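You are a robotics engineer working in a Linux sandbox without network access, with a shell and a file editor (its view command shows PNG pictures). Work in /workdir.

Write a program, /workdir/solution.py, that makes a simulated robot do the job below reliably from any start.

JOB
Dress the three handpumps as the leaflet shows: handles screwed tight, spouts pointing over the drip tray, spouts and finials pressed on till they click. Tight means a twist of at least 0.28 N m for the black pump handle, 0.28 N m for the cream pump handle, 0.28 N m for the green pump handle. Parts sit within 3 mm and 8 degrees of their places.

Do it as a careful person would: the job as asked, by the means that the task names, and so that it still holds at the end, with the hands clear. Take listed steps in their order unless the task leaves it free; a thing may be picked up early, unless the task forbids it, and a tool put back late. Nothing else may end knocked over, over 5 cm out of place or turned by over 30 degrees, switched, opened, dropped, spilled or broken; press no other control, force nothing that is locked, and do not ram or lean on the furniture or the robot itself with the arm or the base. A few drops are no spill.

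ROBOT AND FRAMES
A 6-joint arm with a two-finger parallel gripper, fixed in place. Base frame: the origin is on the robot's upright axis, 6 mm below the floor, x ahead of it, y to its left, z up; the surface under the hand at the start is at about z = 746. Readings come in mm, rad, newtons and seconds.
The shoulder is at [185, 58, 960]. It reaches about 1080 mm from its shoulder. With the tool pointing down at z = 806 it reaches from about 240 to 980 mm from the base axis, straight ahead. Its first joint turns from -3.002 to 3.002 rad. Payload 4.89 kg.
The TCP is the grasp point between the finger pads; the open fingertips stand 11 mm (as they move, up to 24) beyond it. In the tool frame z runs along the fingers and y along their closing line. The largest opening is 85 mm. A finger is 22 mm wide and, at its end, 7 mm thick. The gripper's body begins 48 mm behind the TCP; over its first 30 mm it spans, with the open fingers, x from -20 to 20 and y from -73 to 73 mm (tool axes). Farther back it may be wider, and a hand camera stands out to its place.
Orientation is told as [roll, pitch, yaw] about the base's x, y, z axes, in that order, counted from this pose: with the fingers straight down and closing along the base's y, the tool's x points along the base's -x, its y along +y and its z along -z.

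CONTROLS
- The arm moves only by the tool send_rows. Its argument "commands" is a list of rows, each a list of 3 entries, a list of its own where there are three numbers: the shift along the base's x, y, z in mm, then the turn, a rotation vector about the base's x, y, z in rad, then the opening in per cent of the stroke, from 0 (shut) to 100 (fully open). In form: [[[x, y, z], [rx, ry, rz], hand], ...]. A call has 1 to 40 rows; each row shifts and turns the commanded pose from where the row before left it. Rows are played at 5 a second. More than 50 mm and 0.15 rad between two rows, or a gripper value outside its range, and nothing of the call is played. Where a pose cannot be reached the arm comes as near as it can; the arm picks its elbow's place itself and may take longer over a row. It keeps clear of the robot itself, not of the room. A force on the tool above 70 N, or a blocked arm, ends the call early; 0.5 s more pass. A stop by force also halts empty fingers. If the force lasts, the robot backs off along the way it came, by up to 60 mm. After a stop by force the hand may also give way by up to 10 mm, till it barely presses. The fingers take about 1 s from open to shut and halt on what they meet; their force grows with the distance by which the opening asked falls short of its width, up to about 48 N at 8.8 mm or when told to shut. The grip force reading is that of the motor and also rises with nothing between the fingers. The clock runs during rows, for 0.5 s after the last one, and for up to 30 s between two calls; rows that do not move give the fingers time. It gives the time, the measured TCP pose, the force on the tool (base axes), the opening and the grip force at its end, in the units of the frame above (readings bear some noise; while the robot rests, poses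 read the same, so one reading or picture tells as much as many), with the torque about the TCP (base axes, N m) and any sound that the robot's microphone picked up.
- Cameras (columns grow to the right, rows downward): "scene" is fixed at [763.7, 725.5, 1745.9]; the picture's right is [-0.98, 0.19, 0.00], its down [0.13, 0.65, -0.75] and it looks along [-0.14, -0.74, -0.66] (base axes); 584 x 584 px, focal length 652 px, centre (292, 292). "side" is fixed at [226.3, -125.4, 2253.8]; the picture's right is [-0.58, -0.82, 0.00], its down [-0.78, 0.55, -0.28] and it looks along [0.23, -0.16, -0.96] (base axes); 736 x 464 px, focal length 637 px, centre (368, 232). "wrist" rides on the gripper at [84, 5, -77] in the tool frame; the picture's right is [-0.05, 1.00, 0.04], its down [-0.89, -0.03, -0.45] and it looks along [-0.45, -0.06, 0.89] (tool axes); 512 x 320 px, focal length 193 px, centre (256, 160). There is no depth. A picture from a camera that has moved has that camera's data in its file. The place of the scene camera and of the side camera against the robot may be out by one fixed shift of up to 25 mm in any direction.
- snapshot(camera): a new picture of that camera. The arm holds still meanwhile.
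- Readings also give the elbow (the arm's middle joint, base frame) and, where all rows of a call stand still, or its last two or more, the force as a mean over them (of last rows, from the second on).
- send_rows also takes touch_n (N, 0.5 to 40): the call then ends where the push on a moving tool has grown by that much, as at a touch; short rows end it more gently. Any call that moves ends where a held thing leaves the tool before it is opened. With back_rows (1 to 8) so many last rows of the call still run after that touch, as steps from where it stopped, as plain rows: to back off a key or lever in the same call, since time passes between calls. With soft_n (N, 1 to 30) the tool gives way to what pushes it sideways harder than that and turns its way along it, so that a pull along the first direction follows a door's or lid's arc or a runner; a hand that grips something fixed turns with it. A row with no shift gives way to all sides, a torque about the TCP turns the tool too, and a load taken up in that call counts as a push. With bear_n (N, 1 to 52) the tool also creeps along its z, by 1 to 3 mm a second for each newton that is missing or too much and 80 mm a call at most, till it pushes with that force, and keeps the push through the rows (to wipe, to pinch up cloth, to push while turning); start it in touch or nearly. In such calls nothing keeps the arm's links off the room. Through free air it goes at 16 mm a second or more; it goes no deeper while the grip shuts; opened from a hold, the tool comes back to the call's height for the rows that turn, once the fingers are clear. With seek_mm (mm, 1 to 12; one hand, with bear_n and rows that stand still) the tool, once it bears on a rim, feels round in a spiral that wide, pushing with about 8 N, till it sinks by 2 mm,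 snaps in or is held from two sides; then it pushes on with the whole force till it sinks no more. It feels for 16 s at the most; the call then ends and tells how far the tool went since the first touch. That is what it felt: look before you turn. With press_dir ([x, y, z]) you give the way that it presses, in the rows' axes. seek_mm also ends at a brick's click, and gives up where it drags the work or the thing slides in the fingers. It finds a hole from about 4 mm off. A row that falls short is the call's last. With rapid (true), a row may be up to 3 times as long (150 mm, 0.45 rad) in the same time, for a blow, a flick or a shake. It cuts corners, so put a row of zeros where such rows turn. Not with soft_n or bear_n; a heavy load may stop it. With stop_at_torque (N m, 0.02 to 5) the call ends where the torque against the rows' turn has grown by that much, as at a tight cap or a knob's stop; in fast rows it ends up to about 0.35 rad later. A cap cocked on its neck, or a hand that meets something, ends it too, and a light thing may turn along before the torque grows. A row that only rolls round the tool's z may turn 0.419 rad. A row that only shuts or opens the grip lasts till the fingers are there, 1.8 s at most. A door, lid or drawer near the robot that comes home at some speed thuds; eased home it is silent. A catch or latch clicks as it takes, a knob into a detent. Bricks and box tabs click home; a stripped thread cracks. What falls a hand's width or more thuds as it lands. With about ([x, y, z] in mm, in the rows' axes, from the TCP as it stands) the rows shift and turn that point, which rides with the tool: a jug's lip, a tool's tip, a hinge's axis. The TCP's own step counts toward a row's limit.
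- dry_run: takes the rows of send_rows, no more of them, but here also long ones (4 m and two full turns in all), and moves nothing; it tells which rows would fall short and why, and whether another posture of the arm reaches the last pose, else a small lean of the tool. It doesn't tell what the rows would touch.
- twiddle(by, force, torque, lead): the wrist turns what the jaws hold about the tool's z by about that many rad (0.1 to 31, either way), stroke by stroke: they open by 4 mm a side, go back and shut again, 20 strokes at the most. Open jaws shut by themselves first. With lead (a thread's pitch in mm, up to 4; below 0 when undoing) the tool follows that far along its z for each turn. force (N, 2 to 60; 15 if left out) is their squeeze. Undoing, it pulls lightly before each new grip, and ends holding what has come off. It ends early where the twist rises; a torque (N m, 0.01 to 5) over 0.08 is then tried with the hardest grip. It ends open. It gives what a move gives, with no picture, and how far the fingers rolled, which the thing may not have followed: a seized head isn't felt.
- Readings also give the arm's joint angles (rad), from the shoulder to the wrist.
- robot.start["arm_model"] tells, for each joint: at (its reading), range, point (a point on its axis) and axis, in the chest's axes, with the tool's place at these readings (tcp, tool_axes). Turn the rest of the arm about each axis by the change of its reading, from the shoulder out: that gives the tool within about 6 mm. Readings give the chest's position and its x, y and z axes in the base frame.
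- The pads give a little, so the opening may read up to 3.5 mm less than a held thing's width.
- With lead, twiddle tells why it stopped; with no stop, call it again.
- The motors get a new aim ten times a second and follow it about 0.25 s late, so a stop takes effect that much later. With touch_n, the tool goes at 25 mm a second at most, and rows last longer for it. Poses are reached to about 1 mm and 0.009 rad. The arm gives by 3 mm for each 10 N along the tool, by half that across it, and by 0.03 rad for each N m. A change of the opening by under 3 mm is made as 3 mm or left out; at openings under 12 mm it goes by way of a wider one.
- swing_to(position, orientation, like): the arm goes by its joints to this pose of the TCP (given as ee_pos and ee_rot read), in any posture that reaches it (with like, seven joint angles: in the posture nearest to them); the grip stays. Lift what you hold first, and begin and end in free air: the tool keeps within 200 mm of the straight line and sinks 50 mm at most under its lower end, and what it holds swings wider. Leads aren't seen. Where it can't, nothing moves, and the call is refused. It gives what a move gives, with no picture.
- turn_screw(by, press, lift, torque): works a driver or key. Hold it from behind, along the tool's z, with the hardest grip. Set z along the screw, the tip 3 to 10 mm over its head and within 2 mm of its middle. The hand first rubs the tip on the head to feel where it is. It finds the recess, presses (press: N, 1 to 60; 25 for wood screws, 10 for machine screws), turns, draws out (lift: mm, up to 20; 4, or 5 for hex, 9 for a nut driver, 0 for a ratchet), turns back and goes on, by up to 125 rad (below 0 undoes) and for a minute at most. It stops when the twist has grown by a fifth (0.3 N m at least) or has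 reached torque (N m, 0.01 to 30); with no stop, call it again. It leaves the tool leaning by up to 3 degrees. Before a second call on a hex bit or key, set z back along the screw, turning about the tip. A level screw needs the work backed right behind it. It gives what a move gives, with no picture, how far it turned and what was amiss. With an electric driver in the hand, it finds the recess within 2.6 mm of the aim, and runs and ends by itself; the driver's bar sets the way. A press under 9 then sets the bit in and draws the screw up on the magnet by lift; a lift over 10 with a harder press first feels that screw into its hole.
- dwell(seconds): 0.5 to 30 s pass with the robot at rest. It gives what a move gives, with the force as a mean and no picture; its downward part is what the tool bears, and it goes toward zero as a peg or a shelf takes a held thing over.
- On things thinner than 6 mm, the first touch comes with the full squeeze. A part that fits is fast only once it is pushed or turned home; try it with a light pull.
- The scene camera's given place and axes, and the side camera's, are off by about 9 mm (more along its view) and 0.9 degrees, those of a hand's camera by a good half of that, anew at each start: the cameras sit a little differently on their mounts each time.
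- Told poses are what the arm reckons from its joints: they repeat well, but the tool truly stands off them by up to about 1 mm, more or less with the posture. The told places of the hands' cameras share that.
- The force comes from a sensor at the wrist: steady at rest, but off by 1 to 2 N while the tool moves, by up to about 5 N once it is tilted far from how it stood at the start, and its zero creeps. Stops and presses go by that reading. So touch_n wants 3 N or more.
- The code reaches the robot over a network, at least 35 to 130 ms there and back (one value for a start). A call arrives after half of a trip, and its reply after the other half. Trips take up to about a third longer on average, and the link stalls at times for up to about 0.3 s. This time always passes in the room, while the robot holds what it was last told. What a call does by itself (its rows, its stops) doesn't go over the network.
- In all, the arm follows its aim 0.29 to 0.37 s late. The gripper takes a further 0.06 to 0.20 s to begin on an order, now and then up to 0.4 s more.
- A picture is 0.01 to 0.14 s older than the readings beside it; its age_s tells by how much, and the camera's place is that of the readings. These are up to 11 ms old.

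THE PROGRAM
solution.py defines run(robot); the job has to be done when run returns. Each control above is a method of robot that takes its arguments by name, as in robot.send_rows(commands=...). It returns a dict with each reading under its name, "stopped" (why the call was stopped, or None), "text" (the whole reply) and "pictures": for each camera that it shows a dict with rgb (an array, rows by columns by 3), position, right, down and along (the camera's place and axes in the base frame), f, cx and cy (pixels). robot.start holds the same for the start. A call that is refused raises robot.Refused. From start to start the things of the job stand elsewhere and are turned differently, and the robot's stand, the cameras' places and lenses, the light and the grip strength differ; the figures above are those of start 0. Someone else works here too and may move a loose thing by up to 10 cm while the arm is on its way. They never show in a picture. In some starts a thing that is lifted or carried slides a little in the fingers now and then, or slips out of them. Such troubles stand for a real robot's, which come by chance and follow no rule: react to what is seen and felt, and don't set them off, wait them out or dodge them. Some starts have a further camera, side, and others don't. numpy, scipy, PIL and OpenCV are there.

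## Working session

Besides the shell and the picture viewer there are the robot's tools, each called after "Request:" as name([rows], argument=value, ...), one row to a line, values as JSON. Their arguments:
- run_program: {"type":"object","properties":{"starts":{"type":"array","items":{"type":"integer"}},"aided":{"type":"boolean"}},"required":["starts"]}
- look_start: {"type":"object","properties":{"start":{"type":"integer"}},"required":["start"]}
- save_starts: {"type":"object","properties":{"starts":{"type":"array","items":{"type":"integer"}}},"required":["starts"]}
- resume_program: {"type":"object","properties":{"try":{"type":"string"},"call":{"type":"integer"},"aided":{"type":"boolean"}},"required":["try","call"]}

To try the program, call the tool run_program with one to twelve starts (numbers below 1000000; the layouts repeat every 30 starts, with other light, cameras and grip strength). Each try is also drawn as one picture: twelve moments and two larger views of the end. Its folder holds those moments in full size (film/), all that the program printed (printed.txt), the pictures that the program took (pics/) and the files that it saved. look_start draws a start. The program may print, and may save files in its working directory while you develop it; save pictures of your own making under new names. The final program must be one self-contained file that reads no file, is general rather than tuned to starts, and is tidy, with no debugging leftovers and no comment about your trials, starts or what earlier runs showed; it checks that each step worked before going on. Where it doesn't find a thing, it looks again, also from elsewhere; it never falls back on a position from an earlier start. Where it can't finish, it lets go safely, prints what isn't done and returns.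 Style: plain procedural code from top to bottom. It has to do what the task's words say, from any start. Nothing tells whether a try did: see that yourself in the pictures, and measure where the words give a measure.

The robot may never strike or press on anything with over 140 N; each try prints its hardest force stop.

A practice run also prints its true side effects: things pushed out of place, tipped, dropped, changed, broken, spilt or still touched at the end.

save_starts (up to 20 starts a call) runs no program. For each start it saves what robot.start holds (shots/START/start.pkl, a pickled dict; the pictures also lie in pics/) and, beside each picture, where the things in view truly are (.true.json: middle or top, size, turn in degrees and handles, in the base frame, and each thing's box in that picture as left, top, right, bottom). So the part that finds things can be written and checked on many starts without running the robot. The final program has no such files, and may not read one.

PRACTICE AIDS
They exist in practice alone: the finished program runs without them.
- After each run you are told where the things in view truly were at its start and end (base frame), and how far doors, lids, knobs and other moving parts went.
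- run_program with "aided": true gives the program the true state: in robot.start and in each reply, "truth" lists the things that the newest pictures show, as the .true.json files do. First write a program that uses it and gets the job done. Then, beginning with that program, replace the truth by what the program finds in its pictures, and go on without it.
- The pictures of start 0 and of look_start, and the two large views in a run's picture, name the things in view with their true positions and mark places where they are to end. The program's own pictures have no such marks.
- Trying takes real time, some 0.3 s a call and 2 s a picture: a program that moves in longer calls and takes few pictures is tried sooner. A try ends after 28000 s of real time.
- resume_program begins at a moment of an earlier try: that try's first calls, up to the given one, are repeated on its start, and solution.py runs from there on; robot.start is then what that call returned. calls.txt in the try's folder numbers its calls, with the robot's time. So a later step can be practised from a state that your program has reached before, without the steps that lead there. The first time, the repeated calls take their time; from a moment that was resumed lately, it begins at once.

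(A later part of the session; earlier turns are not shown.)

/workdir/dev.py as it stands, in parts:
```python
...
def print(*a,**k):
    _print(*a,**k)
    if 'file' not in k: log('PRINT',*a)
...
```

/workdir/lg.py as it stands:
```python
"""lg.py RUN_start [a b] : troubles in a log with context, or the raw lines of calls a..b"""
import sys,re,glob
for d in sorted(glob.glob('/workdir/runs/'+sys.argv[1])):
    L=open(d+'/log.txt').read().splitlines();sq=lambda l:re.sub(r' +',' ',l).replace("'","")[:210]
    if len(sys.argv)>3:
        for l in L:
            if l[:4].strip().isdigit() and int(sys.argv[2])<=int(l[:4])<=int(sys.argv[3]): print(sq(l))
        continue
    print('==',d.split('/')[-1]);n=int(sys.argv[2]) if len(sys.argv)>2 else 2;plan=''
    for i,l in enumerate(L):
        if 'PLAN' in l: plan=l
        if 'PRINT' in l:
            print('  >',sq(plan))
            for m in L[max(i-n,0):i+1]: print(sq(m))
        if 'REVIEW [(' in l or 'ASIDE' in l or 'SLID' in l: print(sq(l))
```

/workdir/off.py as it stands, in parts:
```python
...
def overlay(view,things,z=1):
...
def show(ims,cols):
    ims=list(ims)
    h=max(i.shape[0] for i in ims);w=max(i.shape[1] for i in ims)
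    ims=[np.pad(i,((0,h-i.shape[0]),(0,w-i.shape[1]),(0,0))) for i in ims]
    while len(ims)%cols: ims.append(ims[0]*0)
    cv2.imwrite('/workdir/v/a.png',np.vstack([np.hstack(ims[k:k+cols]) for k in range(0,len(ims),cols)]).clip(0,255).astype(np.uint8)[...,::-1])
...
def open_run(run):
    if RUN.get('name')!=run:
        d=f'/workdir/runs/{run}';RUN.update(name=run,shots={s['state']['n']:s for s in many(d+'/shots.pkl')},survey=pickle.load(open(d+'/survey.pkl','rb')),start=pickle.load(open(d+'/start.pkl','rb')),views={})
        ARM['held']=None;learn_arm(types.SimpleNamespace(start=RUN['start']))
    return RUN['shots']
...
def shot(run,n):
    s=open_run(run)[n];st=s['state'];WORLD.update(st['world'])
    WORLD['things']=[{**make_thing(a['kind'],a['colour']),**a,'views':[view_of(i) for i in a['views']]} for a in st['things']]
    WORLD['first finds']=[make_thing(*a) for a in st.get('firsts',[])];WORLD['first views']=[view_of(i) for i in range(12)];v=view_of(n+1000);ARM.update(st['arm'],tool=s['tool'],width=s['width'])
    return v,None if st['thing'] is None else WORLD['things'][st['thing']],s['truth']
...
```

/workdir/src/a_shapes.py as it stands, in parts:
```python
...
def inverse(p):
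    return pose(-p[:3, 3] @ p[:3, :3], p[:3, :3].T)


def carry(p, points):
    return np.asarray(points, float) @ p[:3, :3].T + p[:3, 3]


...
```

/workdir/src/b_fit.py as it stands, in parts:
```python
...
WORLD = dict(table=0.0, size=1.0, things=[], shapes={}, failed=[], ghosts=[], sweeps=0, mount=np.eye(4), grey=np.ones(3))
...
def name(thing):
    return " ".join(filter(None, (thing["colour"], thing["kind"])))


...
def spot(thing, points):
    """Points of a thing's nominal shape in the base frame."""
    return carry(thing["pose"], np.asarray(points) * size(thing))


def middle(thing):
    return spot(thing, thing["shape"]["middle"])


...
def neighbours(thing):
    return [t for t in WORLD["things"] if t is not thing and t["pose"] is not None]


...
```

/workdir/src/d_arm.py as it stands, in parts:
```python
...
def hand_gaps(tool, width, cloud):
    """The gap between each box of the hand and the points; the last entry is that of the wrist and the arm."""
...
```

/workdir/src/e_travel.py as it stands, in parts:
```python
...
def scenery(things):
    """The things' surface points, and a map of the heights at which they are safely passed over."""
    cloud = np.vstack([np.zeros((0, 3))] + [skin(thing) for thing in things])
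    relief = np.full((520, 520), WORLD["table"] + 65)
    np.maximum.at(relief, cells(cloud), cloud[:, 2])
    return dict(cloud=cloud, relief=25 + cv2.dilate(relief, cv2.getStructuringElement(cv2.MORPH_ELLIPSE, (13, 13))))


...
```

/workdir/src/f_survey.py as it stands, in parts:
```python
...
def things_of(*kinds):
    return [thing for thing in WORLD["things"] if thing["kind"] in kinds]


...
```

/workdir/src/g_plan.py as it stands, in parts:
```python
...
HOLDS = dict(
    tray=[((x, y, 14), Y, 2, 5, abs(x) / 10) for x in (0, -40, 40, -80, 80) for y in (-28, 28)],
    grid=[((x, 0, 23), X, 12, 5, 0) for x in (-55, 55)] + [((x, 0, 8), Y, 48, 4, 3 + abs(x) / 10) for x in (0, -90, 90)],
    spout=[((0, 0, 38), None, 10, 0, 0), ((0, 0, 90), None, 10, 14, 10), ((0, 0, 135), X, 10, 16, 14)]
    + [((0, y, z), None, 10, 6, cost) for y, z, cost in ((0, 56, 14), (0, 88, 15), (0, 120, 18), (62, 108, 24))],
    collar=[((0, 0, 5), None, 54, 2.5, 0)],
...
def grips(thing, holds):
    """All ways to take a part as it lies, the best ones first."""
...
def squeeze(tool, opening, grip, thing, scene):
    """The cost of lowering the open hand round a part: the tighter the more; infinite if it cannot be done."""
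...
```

```bash
cd /workdir; cat v/s0.txt | cut -c1-210
```

```text
30 first -10.3 table err -0.5 close 0.61 min 0.51 [-2.  2. -8.] tra 3.7 gri 0.8 col 2.0 fer 2.1 fin 2.0 han 1.9  low  58s
31 first 6.0 table err -0.1 close 0.63 min 0.53 [-3.  3.  8.] tra 0.8 gri 0.7 col 1.4 fer 0.5 fin 0.5 han 2.3  low [('black handle', 0.35)] 58s
32 first -2.4 table err -0.2 close 0.63 min 0.53 [ 1.  2. -1.] tra 0.6 gri 0.5 col 2.1 fer 1.3 fin 1.0 han 2.1  low [('spout rack', 0.38), ('peg board', 0.38)] 59s
33 first -0.7 table err 0.1 close 0.62 min 0.54 [-2. -2. -5.] tra 0.6 gri 1.8 col 3.2 fer 1.9 fin 2.0 han 2.1  low  52s
34 first 2.4 table err 0.4 close 0.68 min 0.61 [-1.  2.  4.] tra 1.5 gri 1.2 col 1.3 fer 1.6 fin 1.2 han 1.4  low  200s
35 first 11.5 table err -0.1 close 0.66 min 0.58 [-1. -3. 11.] tra 1.1 gri 0.8 col 1.2 fer 0.8 fin 0.8 han 0.7  low  251s
36 first 2.9 table err 0.5 close 0.66 min 0.58 [ 4. -2. -0.] tra 0.6 gri 0.6 col 1.8 fer 0.9 fin 0.8 han 1.6  low  69s
37 first -2.6 table err 0.5 close 0.66 min 0.58 [-1. -5. -6.] tra 1.1 gri 0.2 col 1.2 fer 0.7 fin 0.9 han 1.0  low  65s
38 first -0.7 table err 0.1 close 0.66 min 0.57 [-4. -2. -3.] tra 2.2 gri 0.6 col 1.0 fer 0.9 fin 0.6 han 0.5  low  115s
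39 first 0.6 table err 0.1 close 0.62 min 0.51 [ 1. -2. -2.] tra 1.5 gri 0.6 col 0.8 fer 1.2 fin 0.6 han 1.5  low  105s
40 first 7.4 table err -0.0 close 0.67 min 0.59 [-0.  1.  9.] tra 1.5 gri 0.6 col 0.9 fer 1.0 fin 0.5 han 1.7  low  82s
41 first 5.7 table err 0.2 close 0.70 min 0.59 [-1. -0.  6.] tra 0.9 gri 1.2 col 0.7 fer 0.8 fin 0.5 han 1.8  low  111s
42 first 0.2 table err 0.1 close 0.58 min 0.49 [1. 5. 2.] tra 0.4 gri 0.6 col 0.7 fer 0.8 fin 1.0 han 2.7  low [('spout', 0.39), ('red clip', 0.39), ('blue clip', 0.37)] 89s
43 first 4.1 table err 0.8 close 0.67 min 0.56 [-3.  0.  5.] tra 1.2 gri 0.9 col 0.8 fer 0.5 fin 0.9 han 1.0  low  64s
44 first 0.7 table err 0.9 close 0.65 min 0.57 [ 1. -4. -5.] tra 0.9 gri 1.3 col 1.0 fer 1.2 fin 0.9 han 2.5  low [('peg board', 0.36)] 73s
45 first 0.2 table err 2.2 close 0.64 min 0.58 [ 2. -0. -2.] tra 1.6 gri 1.5 col 1.5 fer 1.5 fin 2.0 han 1.8  low  86s
46 first 9.0 table err 0.6 close 0.62 min 0.51 [ 0. -3.  7.] tra 0.9 gri 0.8 col 0.6 fer 1.4 fin 1.5 han 1.2  low  91s
47 first -3.7 table err -0.1 close 0.68 min 0.59 [ 2.  2. -3.] tra 0.3 gri 0.6 col 1.6 fer 1.5 fin 0.9 han 0.9  low  78s
48 first -1.5 table err 0.5 close 0.66 min 0.58 [-1.  6.  3.] tra 1.4 gri 2.5 col 1.1 fer 1.2 fin 0.9 han 2.9  low  73s
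49 first -9.4 table err 0.3 close 0.60 min 0.52 [  2.   3. -10.] tra 2.4 gri 1.6 col 0.9 fer 0.8 fin 0.2 han 1.9  low [('tray', 0.39), ('cream handle', 0.36)] 73s
50 first -7.5 table err 0.3 close 0.64 min 0.55 [ 4.  1. -9.] tra 1.4 gri 1.6 col 2.7 fer 3.6 fin 3.2 han 1.6  low  70s
51 first 4.3 table err 0.5 close 0.68 min 0.59 [-1. -3.  1.] tra 0.7 gri 0.1 col 1.0 fer 0.8 fin 0.4 han 1.7  low  67s
52 first -2.1 table err 0.9 close 0.63 min 0.53 [ 3. -3. -8.] tra 1.2 gri 0.4 col 1.5 fer 1.0 fin 1.1 han 1.0  low  76s
53 first 4.4 table err 0.7 close 0.67 min 0.57 [ 2. -1.  1.] tra 1.3 gri 1.1 col 2.6 fer 0.8 fin 0.5 han 2.7  low  66s
54 first -4.1 table err 0.0 close 0.64 min 0.54 [-4.  3.  1.] tra 1.5 gri 1.5 col 2.3 fer 2.4 fin 1.2 han 2.6  low  72s
55 first -0.2 table err 0.3 close 0.69 min 0.60 [-5. -0. -0.] tra 0.6 gri 1.1 col 1.3 fer 0.9 fin 1.2 han 1.6  low [('peg board', 0.39), ('green handle', 0.36)] 63s
56 first -6.0 table err 0.4 close 0.68 min 0.60 [-2.  2. -6.] tra 1.1 gri 2.0 col 1.1 fer 1.6 fin 0.9 han 1.3  low [('collar', 0.34)] 66s
57 first 8.5 table err 0.3 close 0.66 min 0.57 [-2. -1.  7.] tra 1.2 gri 0.7 col 1.2 fer 1.8 fin 1.3 han 2.8  low  59s
58 first -14.4 table err -0.4 close 0.61 min 0.54 [  0.   2. -14.] tra 1.2 gri 1.2 col 1.0 fer 1.6 fin 1.8 han 1.5  low [('red clip', 0.38)] 61s
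59 first -2.2 table err 0.3 close 0.63 min 0.54 [ -3.  -7. -10.] tra 0.9 gri 0.6 col 1.4 fer 1.6 fin 1.2 han 1.4  low  59s
60 first -0.3 table err 0.1 close 0.66 min 0.56 [2. 1. 0.] tra 0.5 gri 0.8 col 0.7 fer 1.2 fin 0.9 han 1.6  low  59s
```

```bash
cd /workdir; grep -E "PLAN|PRINT|REVIEW" runs/042_start96/log.txt | grep -B3 -A3 -E "Trouble" | cut -c1-230 | head -70; echo; python3 lg.py '042_start89' 8 | cut -c1-220 | head -40
```

```text
 289  706.6 PLAN collar seat c5 33-/33- hold (0, 0, 5) open 72/70 r 918 cpu 5
 313  759.5 PLAN red clip seat c3 24/24 hold (0, -35.5, 52) open 22/20 r 960 cpu 0
 335  802.2 PLAN blue clip seat c1 0/0 hold (0, -35.5, 52) open 22/20 r 878 cpu 0
 340  814.2 PRINT Trouble: the blue clip is not where it was.
 349  834.3 REVIEW [('blue clip', [513.0, -760.0, 769.0], 0.61)]
 349  834.3 PLAN False
 349  834.3 PRINT Trouble: no such part lies where the hand can take it.
 355  860.0 REVIEW []
 355  860.0 PLAN False
 355  860.0 PRINT Trouble: no such part lies where the hand can take it.
 361  884.9 REVIEW []
 361  884.9 PLAN False
 361  884.9 PRINT Trouble: no such part lies where the hand can take it.
 367  910.0 REVIEW []
 367  910.0 PLAN False
 367  910.0 PRINT Trouble: no such part lies where the hand can take it.
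 373  935.0 REVIEW []
 373  935.0 PLAN False
 373  935.0 PRINT Trouble: no such part lies where the hand can take it.
 379  960.2 REVIEW []
 379  960.2 PLAN False
 379  960.2 PRINT Trouble: no such part lies where the hand can take it.
 385  986.1 REVIEW []
 385  986.1 PLAN False
 385  986.1 PRINT Trouble: no such part lies where the hand can take it.
 391 1011.5 REVIEW []
 391 1011.5 PLAN False
 391 1011.5 PRINT Trouble: no such part lies where the hand can take it.
 397 1036.7 REVIEW []
 397 1036.7 PLAN blue clip ASIDE c27 0/0 hold (0, -35.5, 50) open 84/82 r 908 cpu 9
 421 1096.0 REVIEW []
--
 585 1442.6 PLAN cream handle seat c18 28-/64 hold (0, 0, 110) open 55/53 r 979 cpu 3
 644 1591.2 PLAN green handle seat c9 45-/45 hold (0, 0, 110) open 55/53 r 773 cpu 8
 708 1757.9 PLAN finial seat c0 0/0 hold (0, 0, 8) open 43/41 r 669 cpu 6
 711 1771.7 PRINT Trouble: the finial is not where it was.
 717 1784.2 REVIEW []
 717 1784.2 PLAN finial seat c1 0/0 hold (0, 0, 8) open 43/41 r 667 cpu 6
 745 1840.8 PLAN finial seat c1 0/0 hold (0, 0, 8) open 43/41 r 724 cpu 6

== 042_start89
 53 173.5 SLID tray [-0. -0.1 2.8] TRUE-est(tool) [-0.4 -0.2 -2.3] tilt 0/0 yaw 0
 174 448.5 SLID spout [ 1.5 0. -2.4] 
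 214 523.3 SLID spout [ 9.8 0.1 13. ] 
 217 529.6 SLID spout [-4.5 -0. 7.3] 
 222 536.3 SLID spout [ -5.3 -0.1 -20.2] 
  >  198 490.2 PLAN spout seat c9 24/26 hold (0, 0, 38) open 28/26 r 749 cpu 7
 219 533.5 . (9, array([-4.5, -5.5, -8.3])) p [517.2, 442.6, 920.2] F [1.7, 2.5, 1.2] T [-0.39, 0.36, -0.04] w 9.9 
 220 533.5 inhand spout moved(tool) [0. 0. 0.] [0. 0. 0.] edge 0.59 paint 0.67 
 221 536.3 . (8, array([ -0.3, -0.1, -34. ])) {touch_n: 5} p [516.6, 442.2, 886.0] F [1.4, 1.9, 1.2] T [-0.29, 0.31, -0.04] w 9.9 
 222 536.3 SLID spout [ -5.3 -0.1 -20.2] 
 222 536.3 inhand spout moved(tool) [ -5.3 -0.1 -20.2] [-0. -4.5 0. ] edge 0.55 paint 0.68 
 223 538.0 . (5, array([ 3. , 3.2, -17.5])) {touch_n: 5} p [517.4, 444.3, 880.9] F [0.9, 1.8, 2.1] T [-0.28, 0.23, -0.07] w 9.9 stopped in row 4: the force on the tool changed by as much as was asked; th 
 224 539.1 . (20, array([ 0. , 0. , -45.7])) {touch_n: 4} p [517.3, 444.1, 880.9] F [1.1, 2.2, 2.0] T [-0.31, 0.23, -0.06] w 9.9 stopped in row 3: the force on the tool changed by as much as was asked; th 
 224 539.1 INSERTED spout [ 0.1 1.1 36.7] [ 2.1 -2.1 0.2]
 224 539.1 PRINT Trouble: something is in the way of the spout.
 229 548.3 SLID spout [ 5.2 0.1 20.2] 
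  >  386 914.2 PLAN yellow clip seat c0 0/0 hold (0, -35.5, 52) open 22/20 r 500 cpu 0
 384 912.3 . (2, array([0., 0., 0.])) p [379.7, 457.3, 889.4] F [0.8, 0.1, 0.5] T [-0.01, 0.1, 0.02] w 20.0 
 385 914.2 . (6, array([ 0., 0., 45.])) p [379.7, 457.1, 934.5] F [0.8, 0.3, -0.2] T [-0.04, 0.11, -0.01] w 20.0 
 386 914.2 stayed blue clip moved(tool) [0. 0. 0.] [0. 0. 0.] edge 0.71 paint 0.81 TRUE-est(tool) [-0.5 0.1 -0.6] tilt 0/0 yaw 0
 386 914.2 FILL yellow clip (110, 0, 74.7)
 386 914.2 PLAN yellow clip seat c0 0/0 hold (0, -35.5, 52) open 22/20 r 500 cpu 0
 387 915.2 . (1, array([ 0., 0., 12.])) p [379.7, 457.2, 946.7] F [0.5, -0.3, 0.0] T [0.05, 0.08, -0.01] w 20.0 
 388 922.3 . (32, array([ 160.7, -317.6, -75. ])) p [540.2, 139.8, 871.5] F [0.5, 0.2, 0.1] T [-0.04, 0.09, -0.01] w 20.0 
 389 922.3 check yellow clip moved(tool) [-0. 0. 0.] [-0. -0. -0.] edge 0.08 paint 0.16 
 389 922.3 PRINT Trouble: the yellow clip is not where it was.
 395 939.7 REVIEW [(yellow clip, [466.0, 143.0, 786.0], 0.6)]
  >  683 1668.3 PLAN finial seat c15 51-/51- hold (0, 0, 8) open 43/41 r 681 cpu 20
 712 1733.2 . (6, array([ 0., 0., 45.])) p [484.2, 420.0, 1090.6] F [-1.6, -1.8, -0.8] T [0.13, -0.16, 0.18] w 40.3 
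 713 1733.2 stayed finial moved(tool) [0. 0. 0.] [0. 0. 0.] edge 0.77 paint 0.94 TRUE-est(tool) [ 0.5 0.3 -0.7] tilt 0/0 yaw -119
 714 1734.2 . (1, array([0. , 0. , 8.6])) p [484.1, 420.0, 1099.0] F [-1.7, -2.0, -0.3] T [0.22, -0.17, 0.2] w 40.3 
 715 1740.2 . (26, array([-143.2, 206.8, -9.2])) p [340.9, 626.6, 1089.6] F [-0.7, -0.5, 1.9] T [0.25, 0.06, 0.08] w 85.3 
 717 1744.7 . (19, array([ -9.2, -204.6, -31.7])) p [331.3, 422.1, 1058.4] F [1.2, 3.4, 2.2] T [-0.43, 0.33, -0.13] w 85.3 
 719 1749.3 . (19, array([204.8, -9. , 33. ])) p [536.2, 413.0, 1091.4] F [1.6, 0.7, -0.4] T [-0.07, 0.23, 0.13] w 85.3 
 720 1749.3 INSPECT [(tray, 0.59), (grid, 0.63), (spout, 0.59), (spout, 0.53), (spout, 0.58), (collar, 0.67), (collar, 0.65), (collar, 0.62), (red clip, 0.55), (blue clip, 0.57), (yellow cl, 0.6), (ferrule, 0.4
 721 1756.0 . (27, array([-541.7, 2. , 87. ])) p [-5.4, 415.5, 1178.1] F [0.4, -0.2, 0.3] T [0.05, 0.07, 0.01] w 85.3 
 721 1756.0 PRINT The three pumps are dressed.
```

```bash
cd /workdir && grep -E "PLAN|PRINT|REVIEW|WALLS|INSERTED|inhand|check|LEVEL" runs/042_start95/log.txt | grep -E "tray" | cut -c1-200 | head -40; grep -hE "green handle" runs/042_start87/log.txt runs/042_start93/log.txt | grep -v INSPECT | cut -c1-170
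```

```text
  82  242.7 PLAN tray seat c1 0/0 hold (0, -28, 14) open 20/18 r 709 cpu 1
  84  251.3 check tray moved(tool) [-0.2 -0.1 -0. ] [-0. -0.  0.] edge 0.81 paint 0.94 TRUE-est(tool) [ 1.6  0.1 -0.2] tilt 0/0 yaw 0
  86  255.9 check tray moved(tool) [ 0.  -0.1 -0. ] [ 0.  -0.   0.1] edge 0.60 paint 0.87 
  91  262.4 inhand tray moved(tool) [0. 0. 0.] [0. 0. 0.] edge 0.48 paint 0.85 
  94  268.1 inhand tray moved(tool) [-0.  0.  0.] [ 0. -0.  0.] edge 0.60 paint 0.72 
  97  273.5 inhand tray moved(tool) [0. 0. 0.] [-0.  0. -0.] edge 0.70 paint 0.72 
 109  323.4 WALLS tray []
 112  326.8 inhand tray moved(tool) [ 0. -0.  0.] [0. 0. 0.] edge 0.63 paint 0.73 
 122  358.0 WALLS tray []
 125  361.2 inhand tray moved(tool) [0. 0. 0.] [ 0. -0. -0.] edge 0.64 paint 0.73 
 138  400.4 WALLS tray []
 139  402.1 INSERTED tray [-0.4  0.1 23.6] [-0.   0.1  0.1]
 139  402.1 PRINT Trouble: the tray did not go into its seat.
 142  407.6 inhand tray moved(tool) [-0. -0. -0.] [0. 0. 0.] edge 0.50 paint 0.85 
 154  433.4 REVIEW [('tray', [418.0, -658.0, 751.0], 0.52)]
 154  433.4 PLAN tray seat c1 0/0 hold (0, -28, 14) open 20/18 r 737 cpu 0
 156  440.0 check tray moved(tool) [0. 0. 0.] [ 0.  0. -0.] edge 0.78 paint 0.94 TRUE-est(tool) [ 0.4  0.  -0.2] tilt 0/0 yaw -180
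 158  444.7 check tray moved(tool) [-0.  -0.1  0. ] [-0.  0.  0.] edge 0.67 paint 0.80 TRUE-est(tool) [ 0.4  0.1 -0.2] tilt 0/0 yaw -180
 164  452.2 inhand tray moved(tool) [0. 0. 0.] [0. 0. 0.] edge 0.61 paint 0.88 TRUE-est(tool) [ 0.6  0.7 -0.1] tilt 0/0 yaw -180
 167  458.6 inhand tray moved(tool) [-0. -0. -0.] [ 0. -0.  0.] edge 0.77 paint 0.92 TRUE-est(tool) [ 0.4  0.5 -0.2] tilt 0/0 yaw 180
 169  462.9 inhand tray moved(tool) [-0.  0. -0.] [0. 0. 0.] edge 0.74 paint 0.91 TRUE-est(tool) [ 0.2  0.3 -0.3] tilt 0/0 yaw 179
 176  473.1 WALLS tray [-0.5  0.4]
 177  474.2 INSERTED tray [-0.5 -0.6  1. ] [-0.   0.7  0.1]
 184  489.4 LEVEL tray -0.4 0
 190  503.4 LEVEL tray -0.4 0
 591 1406.0 FILL green handle (110, 0, 119)
 591 1406.0 PLAN green handle ASIDE c15 39/40 hold (0, 0, 65) open 46/44 r 1019 cpu 13
 594 1426.7 check green handle moved(tool) [-0.2 -0.3  0.3] [ 0.2 -0.1  0.3] edge 0.68 paint 0.88 
 598 1433.9 check green handle moved(tool) [ 0.5 -0.4 -1.3] [-0.1 -0.1 -0.1] edge 0.49 paint 0.41 
 598 1433.9 PRINT Trouble: the green handle is not where it was.
 639 1519.2 PLAN green handle ASIDE c17 33/33 hold (0, 0, 35) open 42/40 r 1000 cpu 15
 641 1550.0 check green handle moved(tool) [ 1.1 -1.9 -1.2] [-0.3  0.8 -0.5] edge 0.64 paint 0.86 
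 643 1554.9 check green handle moved(tool) [ 0.7 -0.3 -0.7] [0.  0.3 0. ] edge 0.44 paint 0.52 
 643 1554.9 PRINT Trouble: the green handle is not where it was.
 685 1646.7 PLAN green handle ASIDE c17 33-/33- hold (0, 0, 35) open 42/40 r 998 cpu 14
 688 1688.8 check green handle moved(tool) [-0.5  0.5 -0.7] [-0.  -0.1  0. ] edge 0.61 paint 0.91 
 690 1693.7 check green handle moved(tool) [-0.3  0.1 -0.3] [-0.  -0.1  0. ] edge 0.73 paint 0.89 
 695 1700.5 inhand green handle moved(tool) [0. 0. 0.] [0. 0. 0.] edge 0.78 paint 0.85 
 698 1708.4 inhand green handle moved(tool) [0. 0. 0.] [-0.  0.  0.] edge 0.77 paint 0.82 
 703 1719.0 stayed green handle moved(tool) [0. 0. 0.] [0. 0. 0.] edge 0.65 paint 0.91 
 710 1733.8 REVIEW [('green handle', [645.0, -205.0, 762.0], 0.59)]
 710 1733.8 PLAN green handle seat c9 45-/46 hold (0, 0, 110) open 54/52 r 584 cpu 8
 713 1753.1 check green handle moved(tool) [ 0.2 -0.1  0.1] [ 0.1  0.1 -0.1] edge 0.58 paint 0.89 
 715 1758.0 check green handle moved(tool) [-0.4 -0.   0.4] [ 0.1 -0.8 -0.1] edge 0.64 paint 0.89 
 720 1764.8 SLID green handle [-0.4 -0.1  0.7] 
 720 1764.8 inhand green handle moved(tool) [-0.4 -0.1  0.7] [ 0.  -1.8 -0. ] edge 0.79 paint 0.85 
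 723 1775.2 inhand green handle moved(tool) [0. 0. 0.] [0. 0. 0.] edge 0.75 paint 0.86 
 726 1779.3 inhand green handle moved(tool) [0. 0. 0.] [0. 0. 0.] edge 0.79 paint 0.86 
 735 1792.6 INSERTED green handle [-0.4 -0.   6.3] [-0.2  0.3  0.2]
 738 1795.8 stayed green handle moved(tool) [0. 0. 0.] [0. 0. 0.] edge 0.77 paint 0.84 
  60  176.4 PLAN green handle ASIDE c0 0/2 hold (0, 0, 110) open 57/55 r 813 cpu 22
  63  213.3 check green handle moved(tool) [-0.1  0.1 -0.1] [ 0.  -0.1 -0.1] edge 0.68 paint 0.88 
  65  217.4 check green handle moved(tool) [-0.2 -0.1 -0.2] [ 0.   0.1 -0. ] edge 0.69 paint 0.72 
  72  226.3 inhand green handle moved(tool) [0. 0. 0.] [0. 0. 0.] edge 0.73 paint 0.69 
  75  236.5 inhand green handle moved(tool) [-0.  0. -0.] [ 0. -0. -0.] edge 0.79 paint 0.79 
  80  246.9 stayed green handle moved(tool) [0. 0. 0.] [0. 0. 0.] edge 0.56 paint 0.90 
  87  264.8 REVIEW [('green handle', [299.0, -506.0, 769.0], 0.58)]
 388  918.0 PRINT Trouble: the green handle is not where it was.
 433 1021.1 PRINT Trouble: the green handle is not where it was.
 442 1043.7 REVIEW [('green handle', [299.0, -507.0, 768.0], 0.56)]
 641 1527.4 FILL green handle (110, 0, 119)
 641 1527.4 PLAN green handle seat c12 47-/43 hold (0, 0, 110) open 57/55 r 547 cpu 6
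 644 1540.3 check green handle moved(tool) [-0.9  0.1  0.3] [ 0.   0.1 -0. ] edge 0.65 paint 0.91 
 648 1549.5 check green handle moved(tool) [-0.  -0.3 -0.2] [ 0.1  0.3 -0.1] edge 0.76 paint 0.85 
 653 1556.3 inhand green handle moved(tool) [0. 0. 0.] [0. 0. 0.] edge 0.81 paint 0.84 
 656 1564.6 inhand green handle moved(tool) [-0.  0.  0.] [0. 0. 0.] edge 0.78 paint 0.81 
 658 1567.6 inhand green handle moved(tool) [ 0. -0. -0.] [-0.  0. -0.] edge 0.76 paint 0.80 
 660 1571.8 INSERTED green handle [0.5 0.3 5.9] [ 0.2  0.2 -0. ]
 663 1575.3 stayed green handle moved(tool) [0. 0. 0.] [0. 0. 0.] edge 0.74 paint 0.84 
```

```bash
cd /workdir && export OMP_NUM_THREADS=1 OPENBLAS_NUM_THREADS=1; cat > t36.py <<'E'
from off import *
ims=[]
for run,n in (('042_start96',338),('042_start96',340),('042_start96',347),('042_start95',84),('042_start95',86),('042_start95',91),('042_start87',598),('042_start87',643),('042_start89',222),('042_start93',388),('042_start96',711),('042_start89',214)):
    n=min(open_run(run),key=lambda m:abs(m-int(n)-.1))
    v,t,T=shot(run,n);ims.append(overlay(v,WORLD['things'],1));cv2.putText(ims[-1],run[9:]+' '+str(n),(5,15),0,.5,(255,255,0))
show(ims,3)
E
python3 t36.py
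```

```text
(no output)
```

View /workdir/v/a.png

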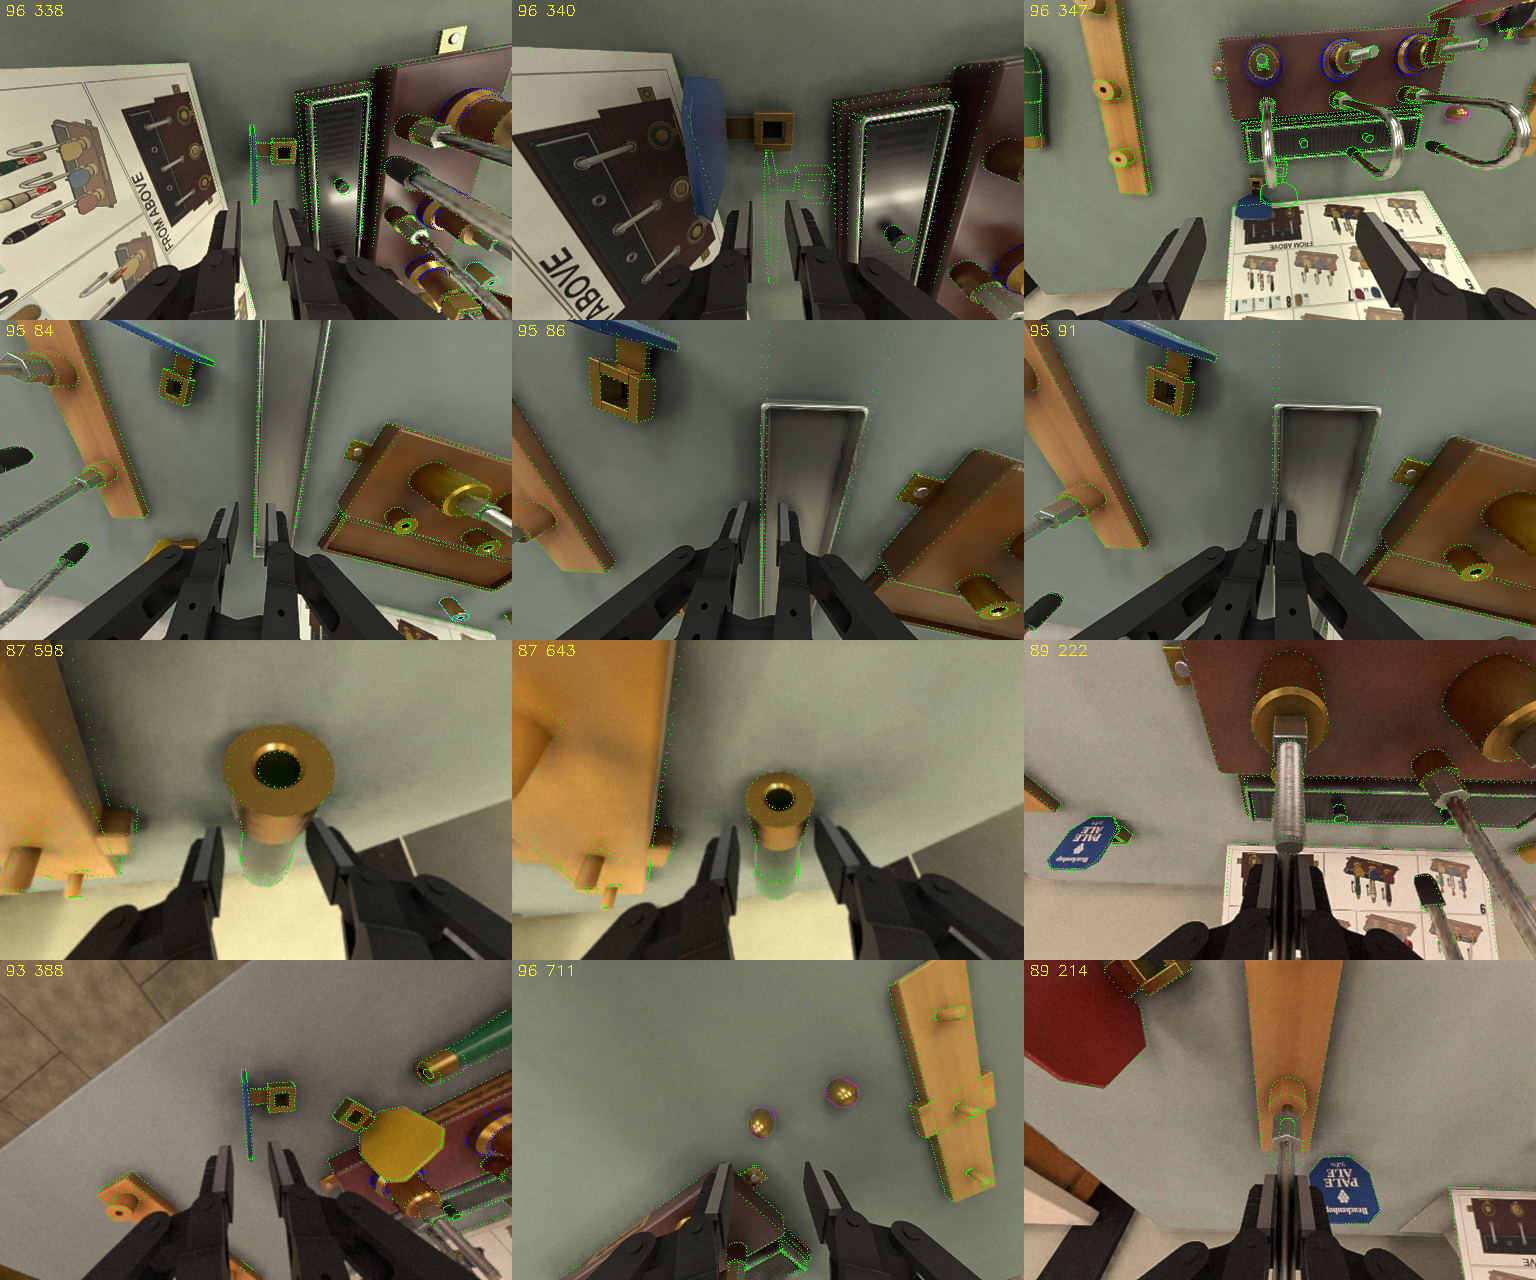

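```bash
cd /workdir && export OMP_NUM_THREADS=1 OPENBLAS_NUM_THREADS=1; cat > t36.py <<'E'
from off import *
v,t,T=shot('042_start96',355)
t=[t for t in things_of('clip') if t['colour']=='blue'][0];print(t['pose'])
L=things_of('leaflet')[0];print(carry(inverse(L['pose']),spot(t,[(x,-35.5,52) for x in(-33,0,33)])),carry(inverse(things_of('plinth')[0]['pose']),spot(t,(0,-35.5,52))))
seen={}
for p in grips(t,HOLDS['clip']):
    op=min(p['width']+9,85)
    bl=[name(o) for o in neighbours(t) if np.linalg.norm(middle(o)-middle(t))<500 and squeeze(p['tool'],op,p['grip'],t,scenery([o]))==np.inf]
    if len(bl)<3: print(p['hold'][0],'%.0f'%p['cost'],(p['tool'][:3,2]@L['pose'][:3,:3]).round(2),(p['tool'][:3,0]@L['pose'][:3,:3]).round(1),bl,hand_gaps(p['tool'],op,scenery(neighbours(t))['cloud']).round())
E
python3 t36.py | head -60; sed -n '/kind == "leaflet"/,+4p;/kind == "clip"/,+6p' src/a_shapes.py
```

```text
[[   0.87   -0.48   -0.    507.31]
 [   0.48    0.87    0.   -748.94]
 [  -0.     -0.      1.    731.68]
 [   0.      0.      0.      1.  ]]
[[185.37 -27.33  52.02]
 [152.74 -22.26  52.02]
 [120.12 -17.19  52.02]] [151.69 237.87  52.02]
(0, 0, 9) 6 [ 0.  0. -1.] [-0.2 -1.  -0. ] ['spout'] [33. 35. 35. 35. 35. 35. 35. 35. -1. 22. 39.]
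(0, 0, 9) 6 [ 0.03  0.21 -0.98] [-0.2 -1.  -0.2] ['spout'] [32. 35. 28. 34. 35. 35. 35. 35. -1.  8. -7.]
(0, 0, 9) 7 [ 0.06  0.4  -0.91] [-0.1 -0.9 -0.4] ['spout'] [ 32.  35.  25.  31.  35.  24.  19.  35.   5.   8. -25.]
(0, -35.5, 50) 8 [ 0.03  0.21 -0.98] [-0.2 -1.  -0.2] ['spout'] [24. 30. 35. 35. 35. 35. 35. 35.  2. 31. 46.]
(0, 0, 9) 8 [ 0.08  0.54 -0.84] [-0.1 -0.8 -0.5] ['plinth', 'spout'] [ 29.  33.  19.  25.  32.  10.   4.  35.  -7.   8. -37.]
(0, -35.5, 50) 9 [ 0.06  0.4  -0.91] [-0.1 -0.9 -0.4] ['spout'] [ 25.  31.  35.  35.  35.  35.  35.  35.  -1.  14. -12.]
(0, 0, 9) 9 [ 0.1   0.62 -0.78] [-0.1 -0.8 -0.6] ['plinth', 'spout'] [ 26.  30.  15.  21.  28.   2.   3.  25. -10.   8. -41.]
(0, -35.5, 50) 10 [ 0.08  0.54 -0.84] [-0.1 -0.8 -0.5] ['spout'] [ 25.  31.  35.  35.  35.  35.  35.  35.  -1.   8. -25.]
(0, 0, 9) 11 [ 0.11  0.7  -0.71] [-0.1 -0.7 -0.7] ['plinth', 'spout'] [ 22.  27.  10.  16.  23.   3.   3.  12. -12.  -1. -43.]
(0, -35.5, 50) 11 [ 0.1   0.62 -0.78] [-0.1 -0.8 -0.6] ['plinth', 'spout'] [ 26.  32.  35.  35.  35.  35.  35.  35.  -1.   8. -30.]
(0, -35.5, 50) 13 [ 0.11  0.7  -0.71] [-0.1 -0.7 -0.7] ['plinth', 'spout'] [ 27.  33.  35.  35.  35.  32.  28.  35.   8.   8. -42.]
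(0, 0, 14) 14 [ 0.  0. -1.] [-0.2 -1.  -0. ] ['spout'] [33. 35. 35. 35. 35. 35. 35. 35. -1. 22. 40.]
(0, 0, 14) 14 [ 0.03  0.21 -0.98] [-0.2 -1.  -0.2] ['spout'] [32. 35. 30. 35. 35. 35. 35. 35. -1.  8. -0.]
(0, 0, 14) 15 [ 0.06  0.4  -0.91] [-0.1 -0.9 -0.4] ['spout'] [ 29.  33.  22.  28.  35.  19.  14.  35.   0.   8. -27.]
(0, 0, 14) 16 [ 0.08  0.54 -0.84] [-0.1 -0.8 -0.5] ['plinth', 'spout'] [ 25.  30.  14.  22.  29.   4.  -1.  33.  -9.  10. -38.]
(0, 0, 14) 17 [ 0.1   0.62 -0.78] [-0.1 -0.8 -0.6] ['plinth', 'spout'] [ 22.  27.  12.  18.  25.  -0.  -3.  20. -12.   4. -41.]
(0, 0, 14) 19 [ 0.11  0.7  -0.71] [-0.1 -0.7 -0.7] ['plinth', 'spout'] [ 19.  24.   8.  14.  20.  -0.  -2.   6. -13.  -3. -43.]
    if kind == "leaflet":
        sheet = [(x, y + d, z) for x in (-233.5, 233.5) for y, z in ((0, 0), (166, 289)) for d in (0, 2)]
        stand = [(x, y, z) for x in (-228, 228) for y, z in ((3, 0), (166, 0), (166, 284))]
        return [("paper", np.array(sheet, float), True), ("paper", np.array(stand, float), False)]
    if kind == "tray":
    if kind == "clip":
        edge = [(16, 0), (33, 20), (33, 62), (20, 74)]
        plate = np.array([(k * x, y, z) for x, z in edge for k in (-1, 1) for y in (-37.3, -33.7)], float)
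        return [(colour, plate, True), box("brass", (-12.7, 12.7), (-12.7, 12.7), (0, 16)),
                box("hole", (-7.2, 7.2), (-7.2, 7.2), (15.9, 16.1)), box("brass", (-8, 8), (-34, -12.7), (0, 3.5))]
    return [lathe("brass", [(12.8, 0), (12.8, 22)]), lathe(colour, [(12, 22), (12.6, 50)], creased=False),
            lathe(colour, [(12.6, 50), (15.2, 78)], creased=False), lathe("brass", [(15.5, 78), (15.7, 80)]),
```

```bash
cd /workdir && ls && wc -l src/* && cat mk.sh && cat ed.py && pgrep -af t32.py; tail -5 v/s0.txt
```

```text
ba.py
bak
dev.py
e1.py
e2.py
e3.py
e4.py
e5.py
e6.py
e7.py
e8.py
ed.py
gr.py
ins.py
ins2.py
lg.py
lib.py
ls.sh
m0.py
meas.pkl
meas.py
mk.sh
off.py
ortho0.py
pics
runs
sheet.py
shots
sl.py
sl2.py
solution.py
src
start0
sv.py
t.py
t1.py
t10.py
t11.py
t12.py
t13.py
t14.py
t15.py
t16.py
t17.py
t18.py
t19.py
t2.py
t20.py
t21.py
t22.py
t23.py
t24.py
t25.py
t26.py
t27.py
t28.py
t29.py
t3.py
t30.py
t31.py
t32.py
t33.py
t34.py
t35.py
t36.py
t37.py
t38.py
t4.py
t5.py
t6.py
t7.py
t8.py
t9.py
tile.py
v
x_exp_old.py
xlib.py
  183 src/a_shapes.py
  257 src/b_fit.py
  253 src/c_find.py
  194 src/d_arm.py
   76 src/e_travel.py
  188 src/f_survey.py
  278 src/g_plan.py
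  434 src/h_work.py
 1863 total
cd /workdir; (cat src/[a-w]_*.py; echo; echo "RESUME=${1:-None}"; cat dev.py; echo "$2") > solution.py; python3 -c "import ast;ast.parse(open('solution.py').read())"
import re
def sub(f,*pairs):
    s=open('/workdir/src/'+f).read()
    for a,b in zip(pairs[::2],pairs[1::2]):
        assert a in s,(f,a);s=s.replace(a,b)
    open('/workdir/src/'+f,'w').write(s)
def func(f,name,new):
    s=open('/workdir/src/'+f).read();m=re.search(r'^def %s\(.*?(?=\n\n\n|\Z)'%name,s,re.S|re.M);assert m,name
    open('/workdir/src/'+f,'w').write(s[:m.start()]+new.strip('\n')+(s[m.end():] or '\n') if new else s[:m.start()]+s[m.end()+3:])
58 first -14.4 table err -0.4 close 0.61 min 0.54 [  0.   2. -14.] tra 1.2 gri 1.2 col 1.0 fer 1.6 fin 1.8 han 1.5  low [('red clip', 0.38)] 61s
59 first -2.2 table err 0.3 close 0.63 min 0.54 [ -3.  -7. -10.] tra 0.9 gri 0.6 col 1.4 fer 1.6 fin 1.2 han 1.4  low  59s
60 first -0.3 table err 0.1 close 0.66 min 0.56 [2. 1. 0.] tra 0.5 gri 0.8 col 0.7 fer 1.2 fin 0.9 han 1.6  low  59s
61 first 3.7 table err 0.5 close 0.62 min 0.52 [-4.  4.  7.] tra 0.8 gri 1.3 col 1.3 fer 0.5 fin 0.3 han 1.5  low  59s
62 first -6.3 table err -0.1 close 0.59 min 0.49 [-0.  3. -5.] tra 2.9 gri 0.9 col 1.5 fer 1.3 fin 1.8 han 2.2  low [('tray', 0.39), ('green handle', 0.39)] 61s
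```

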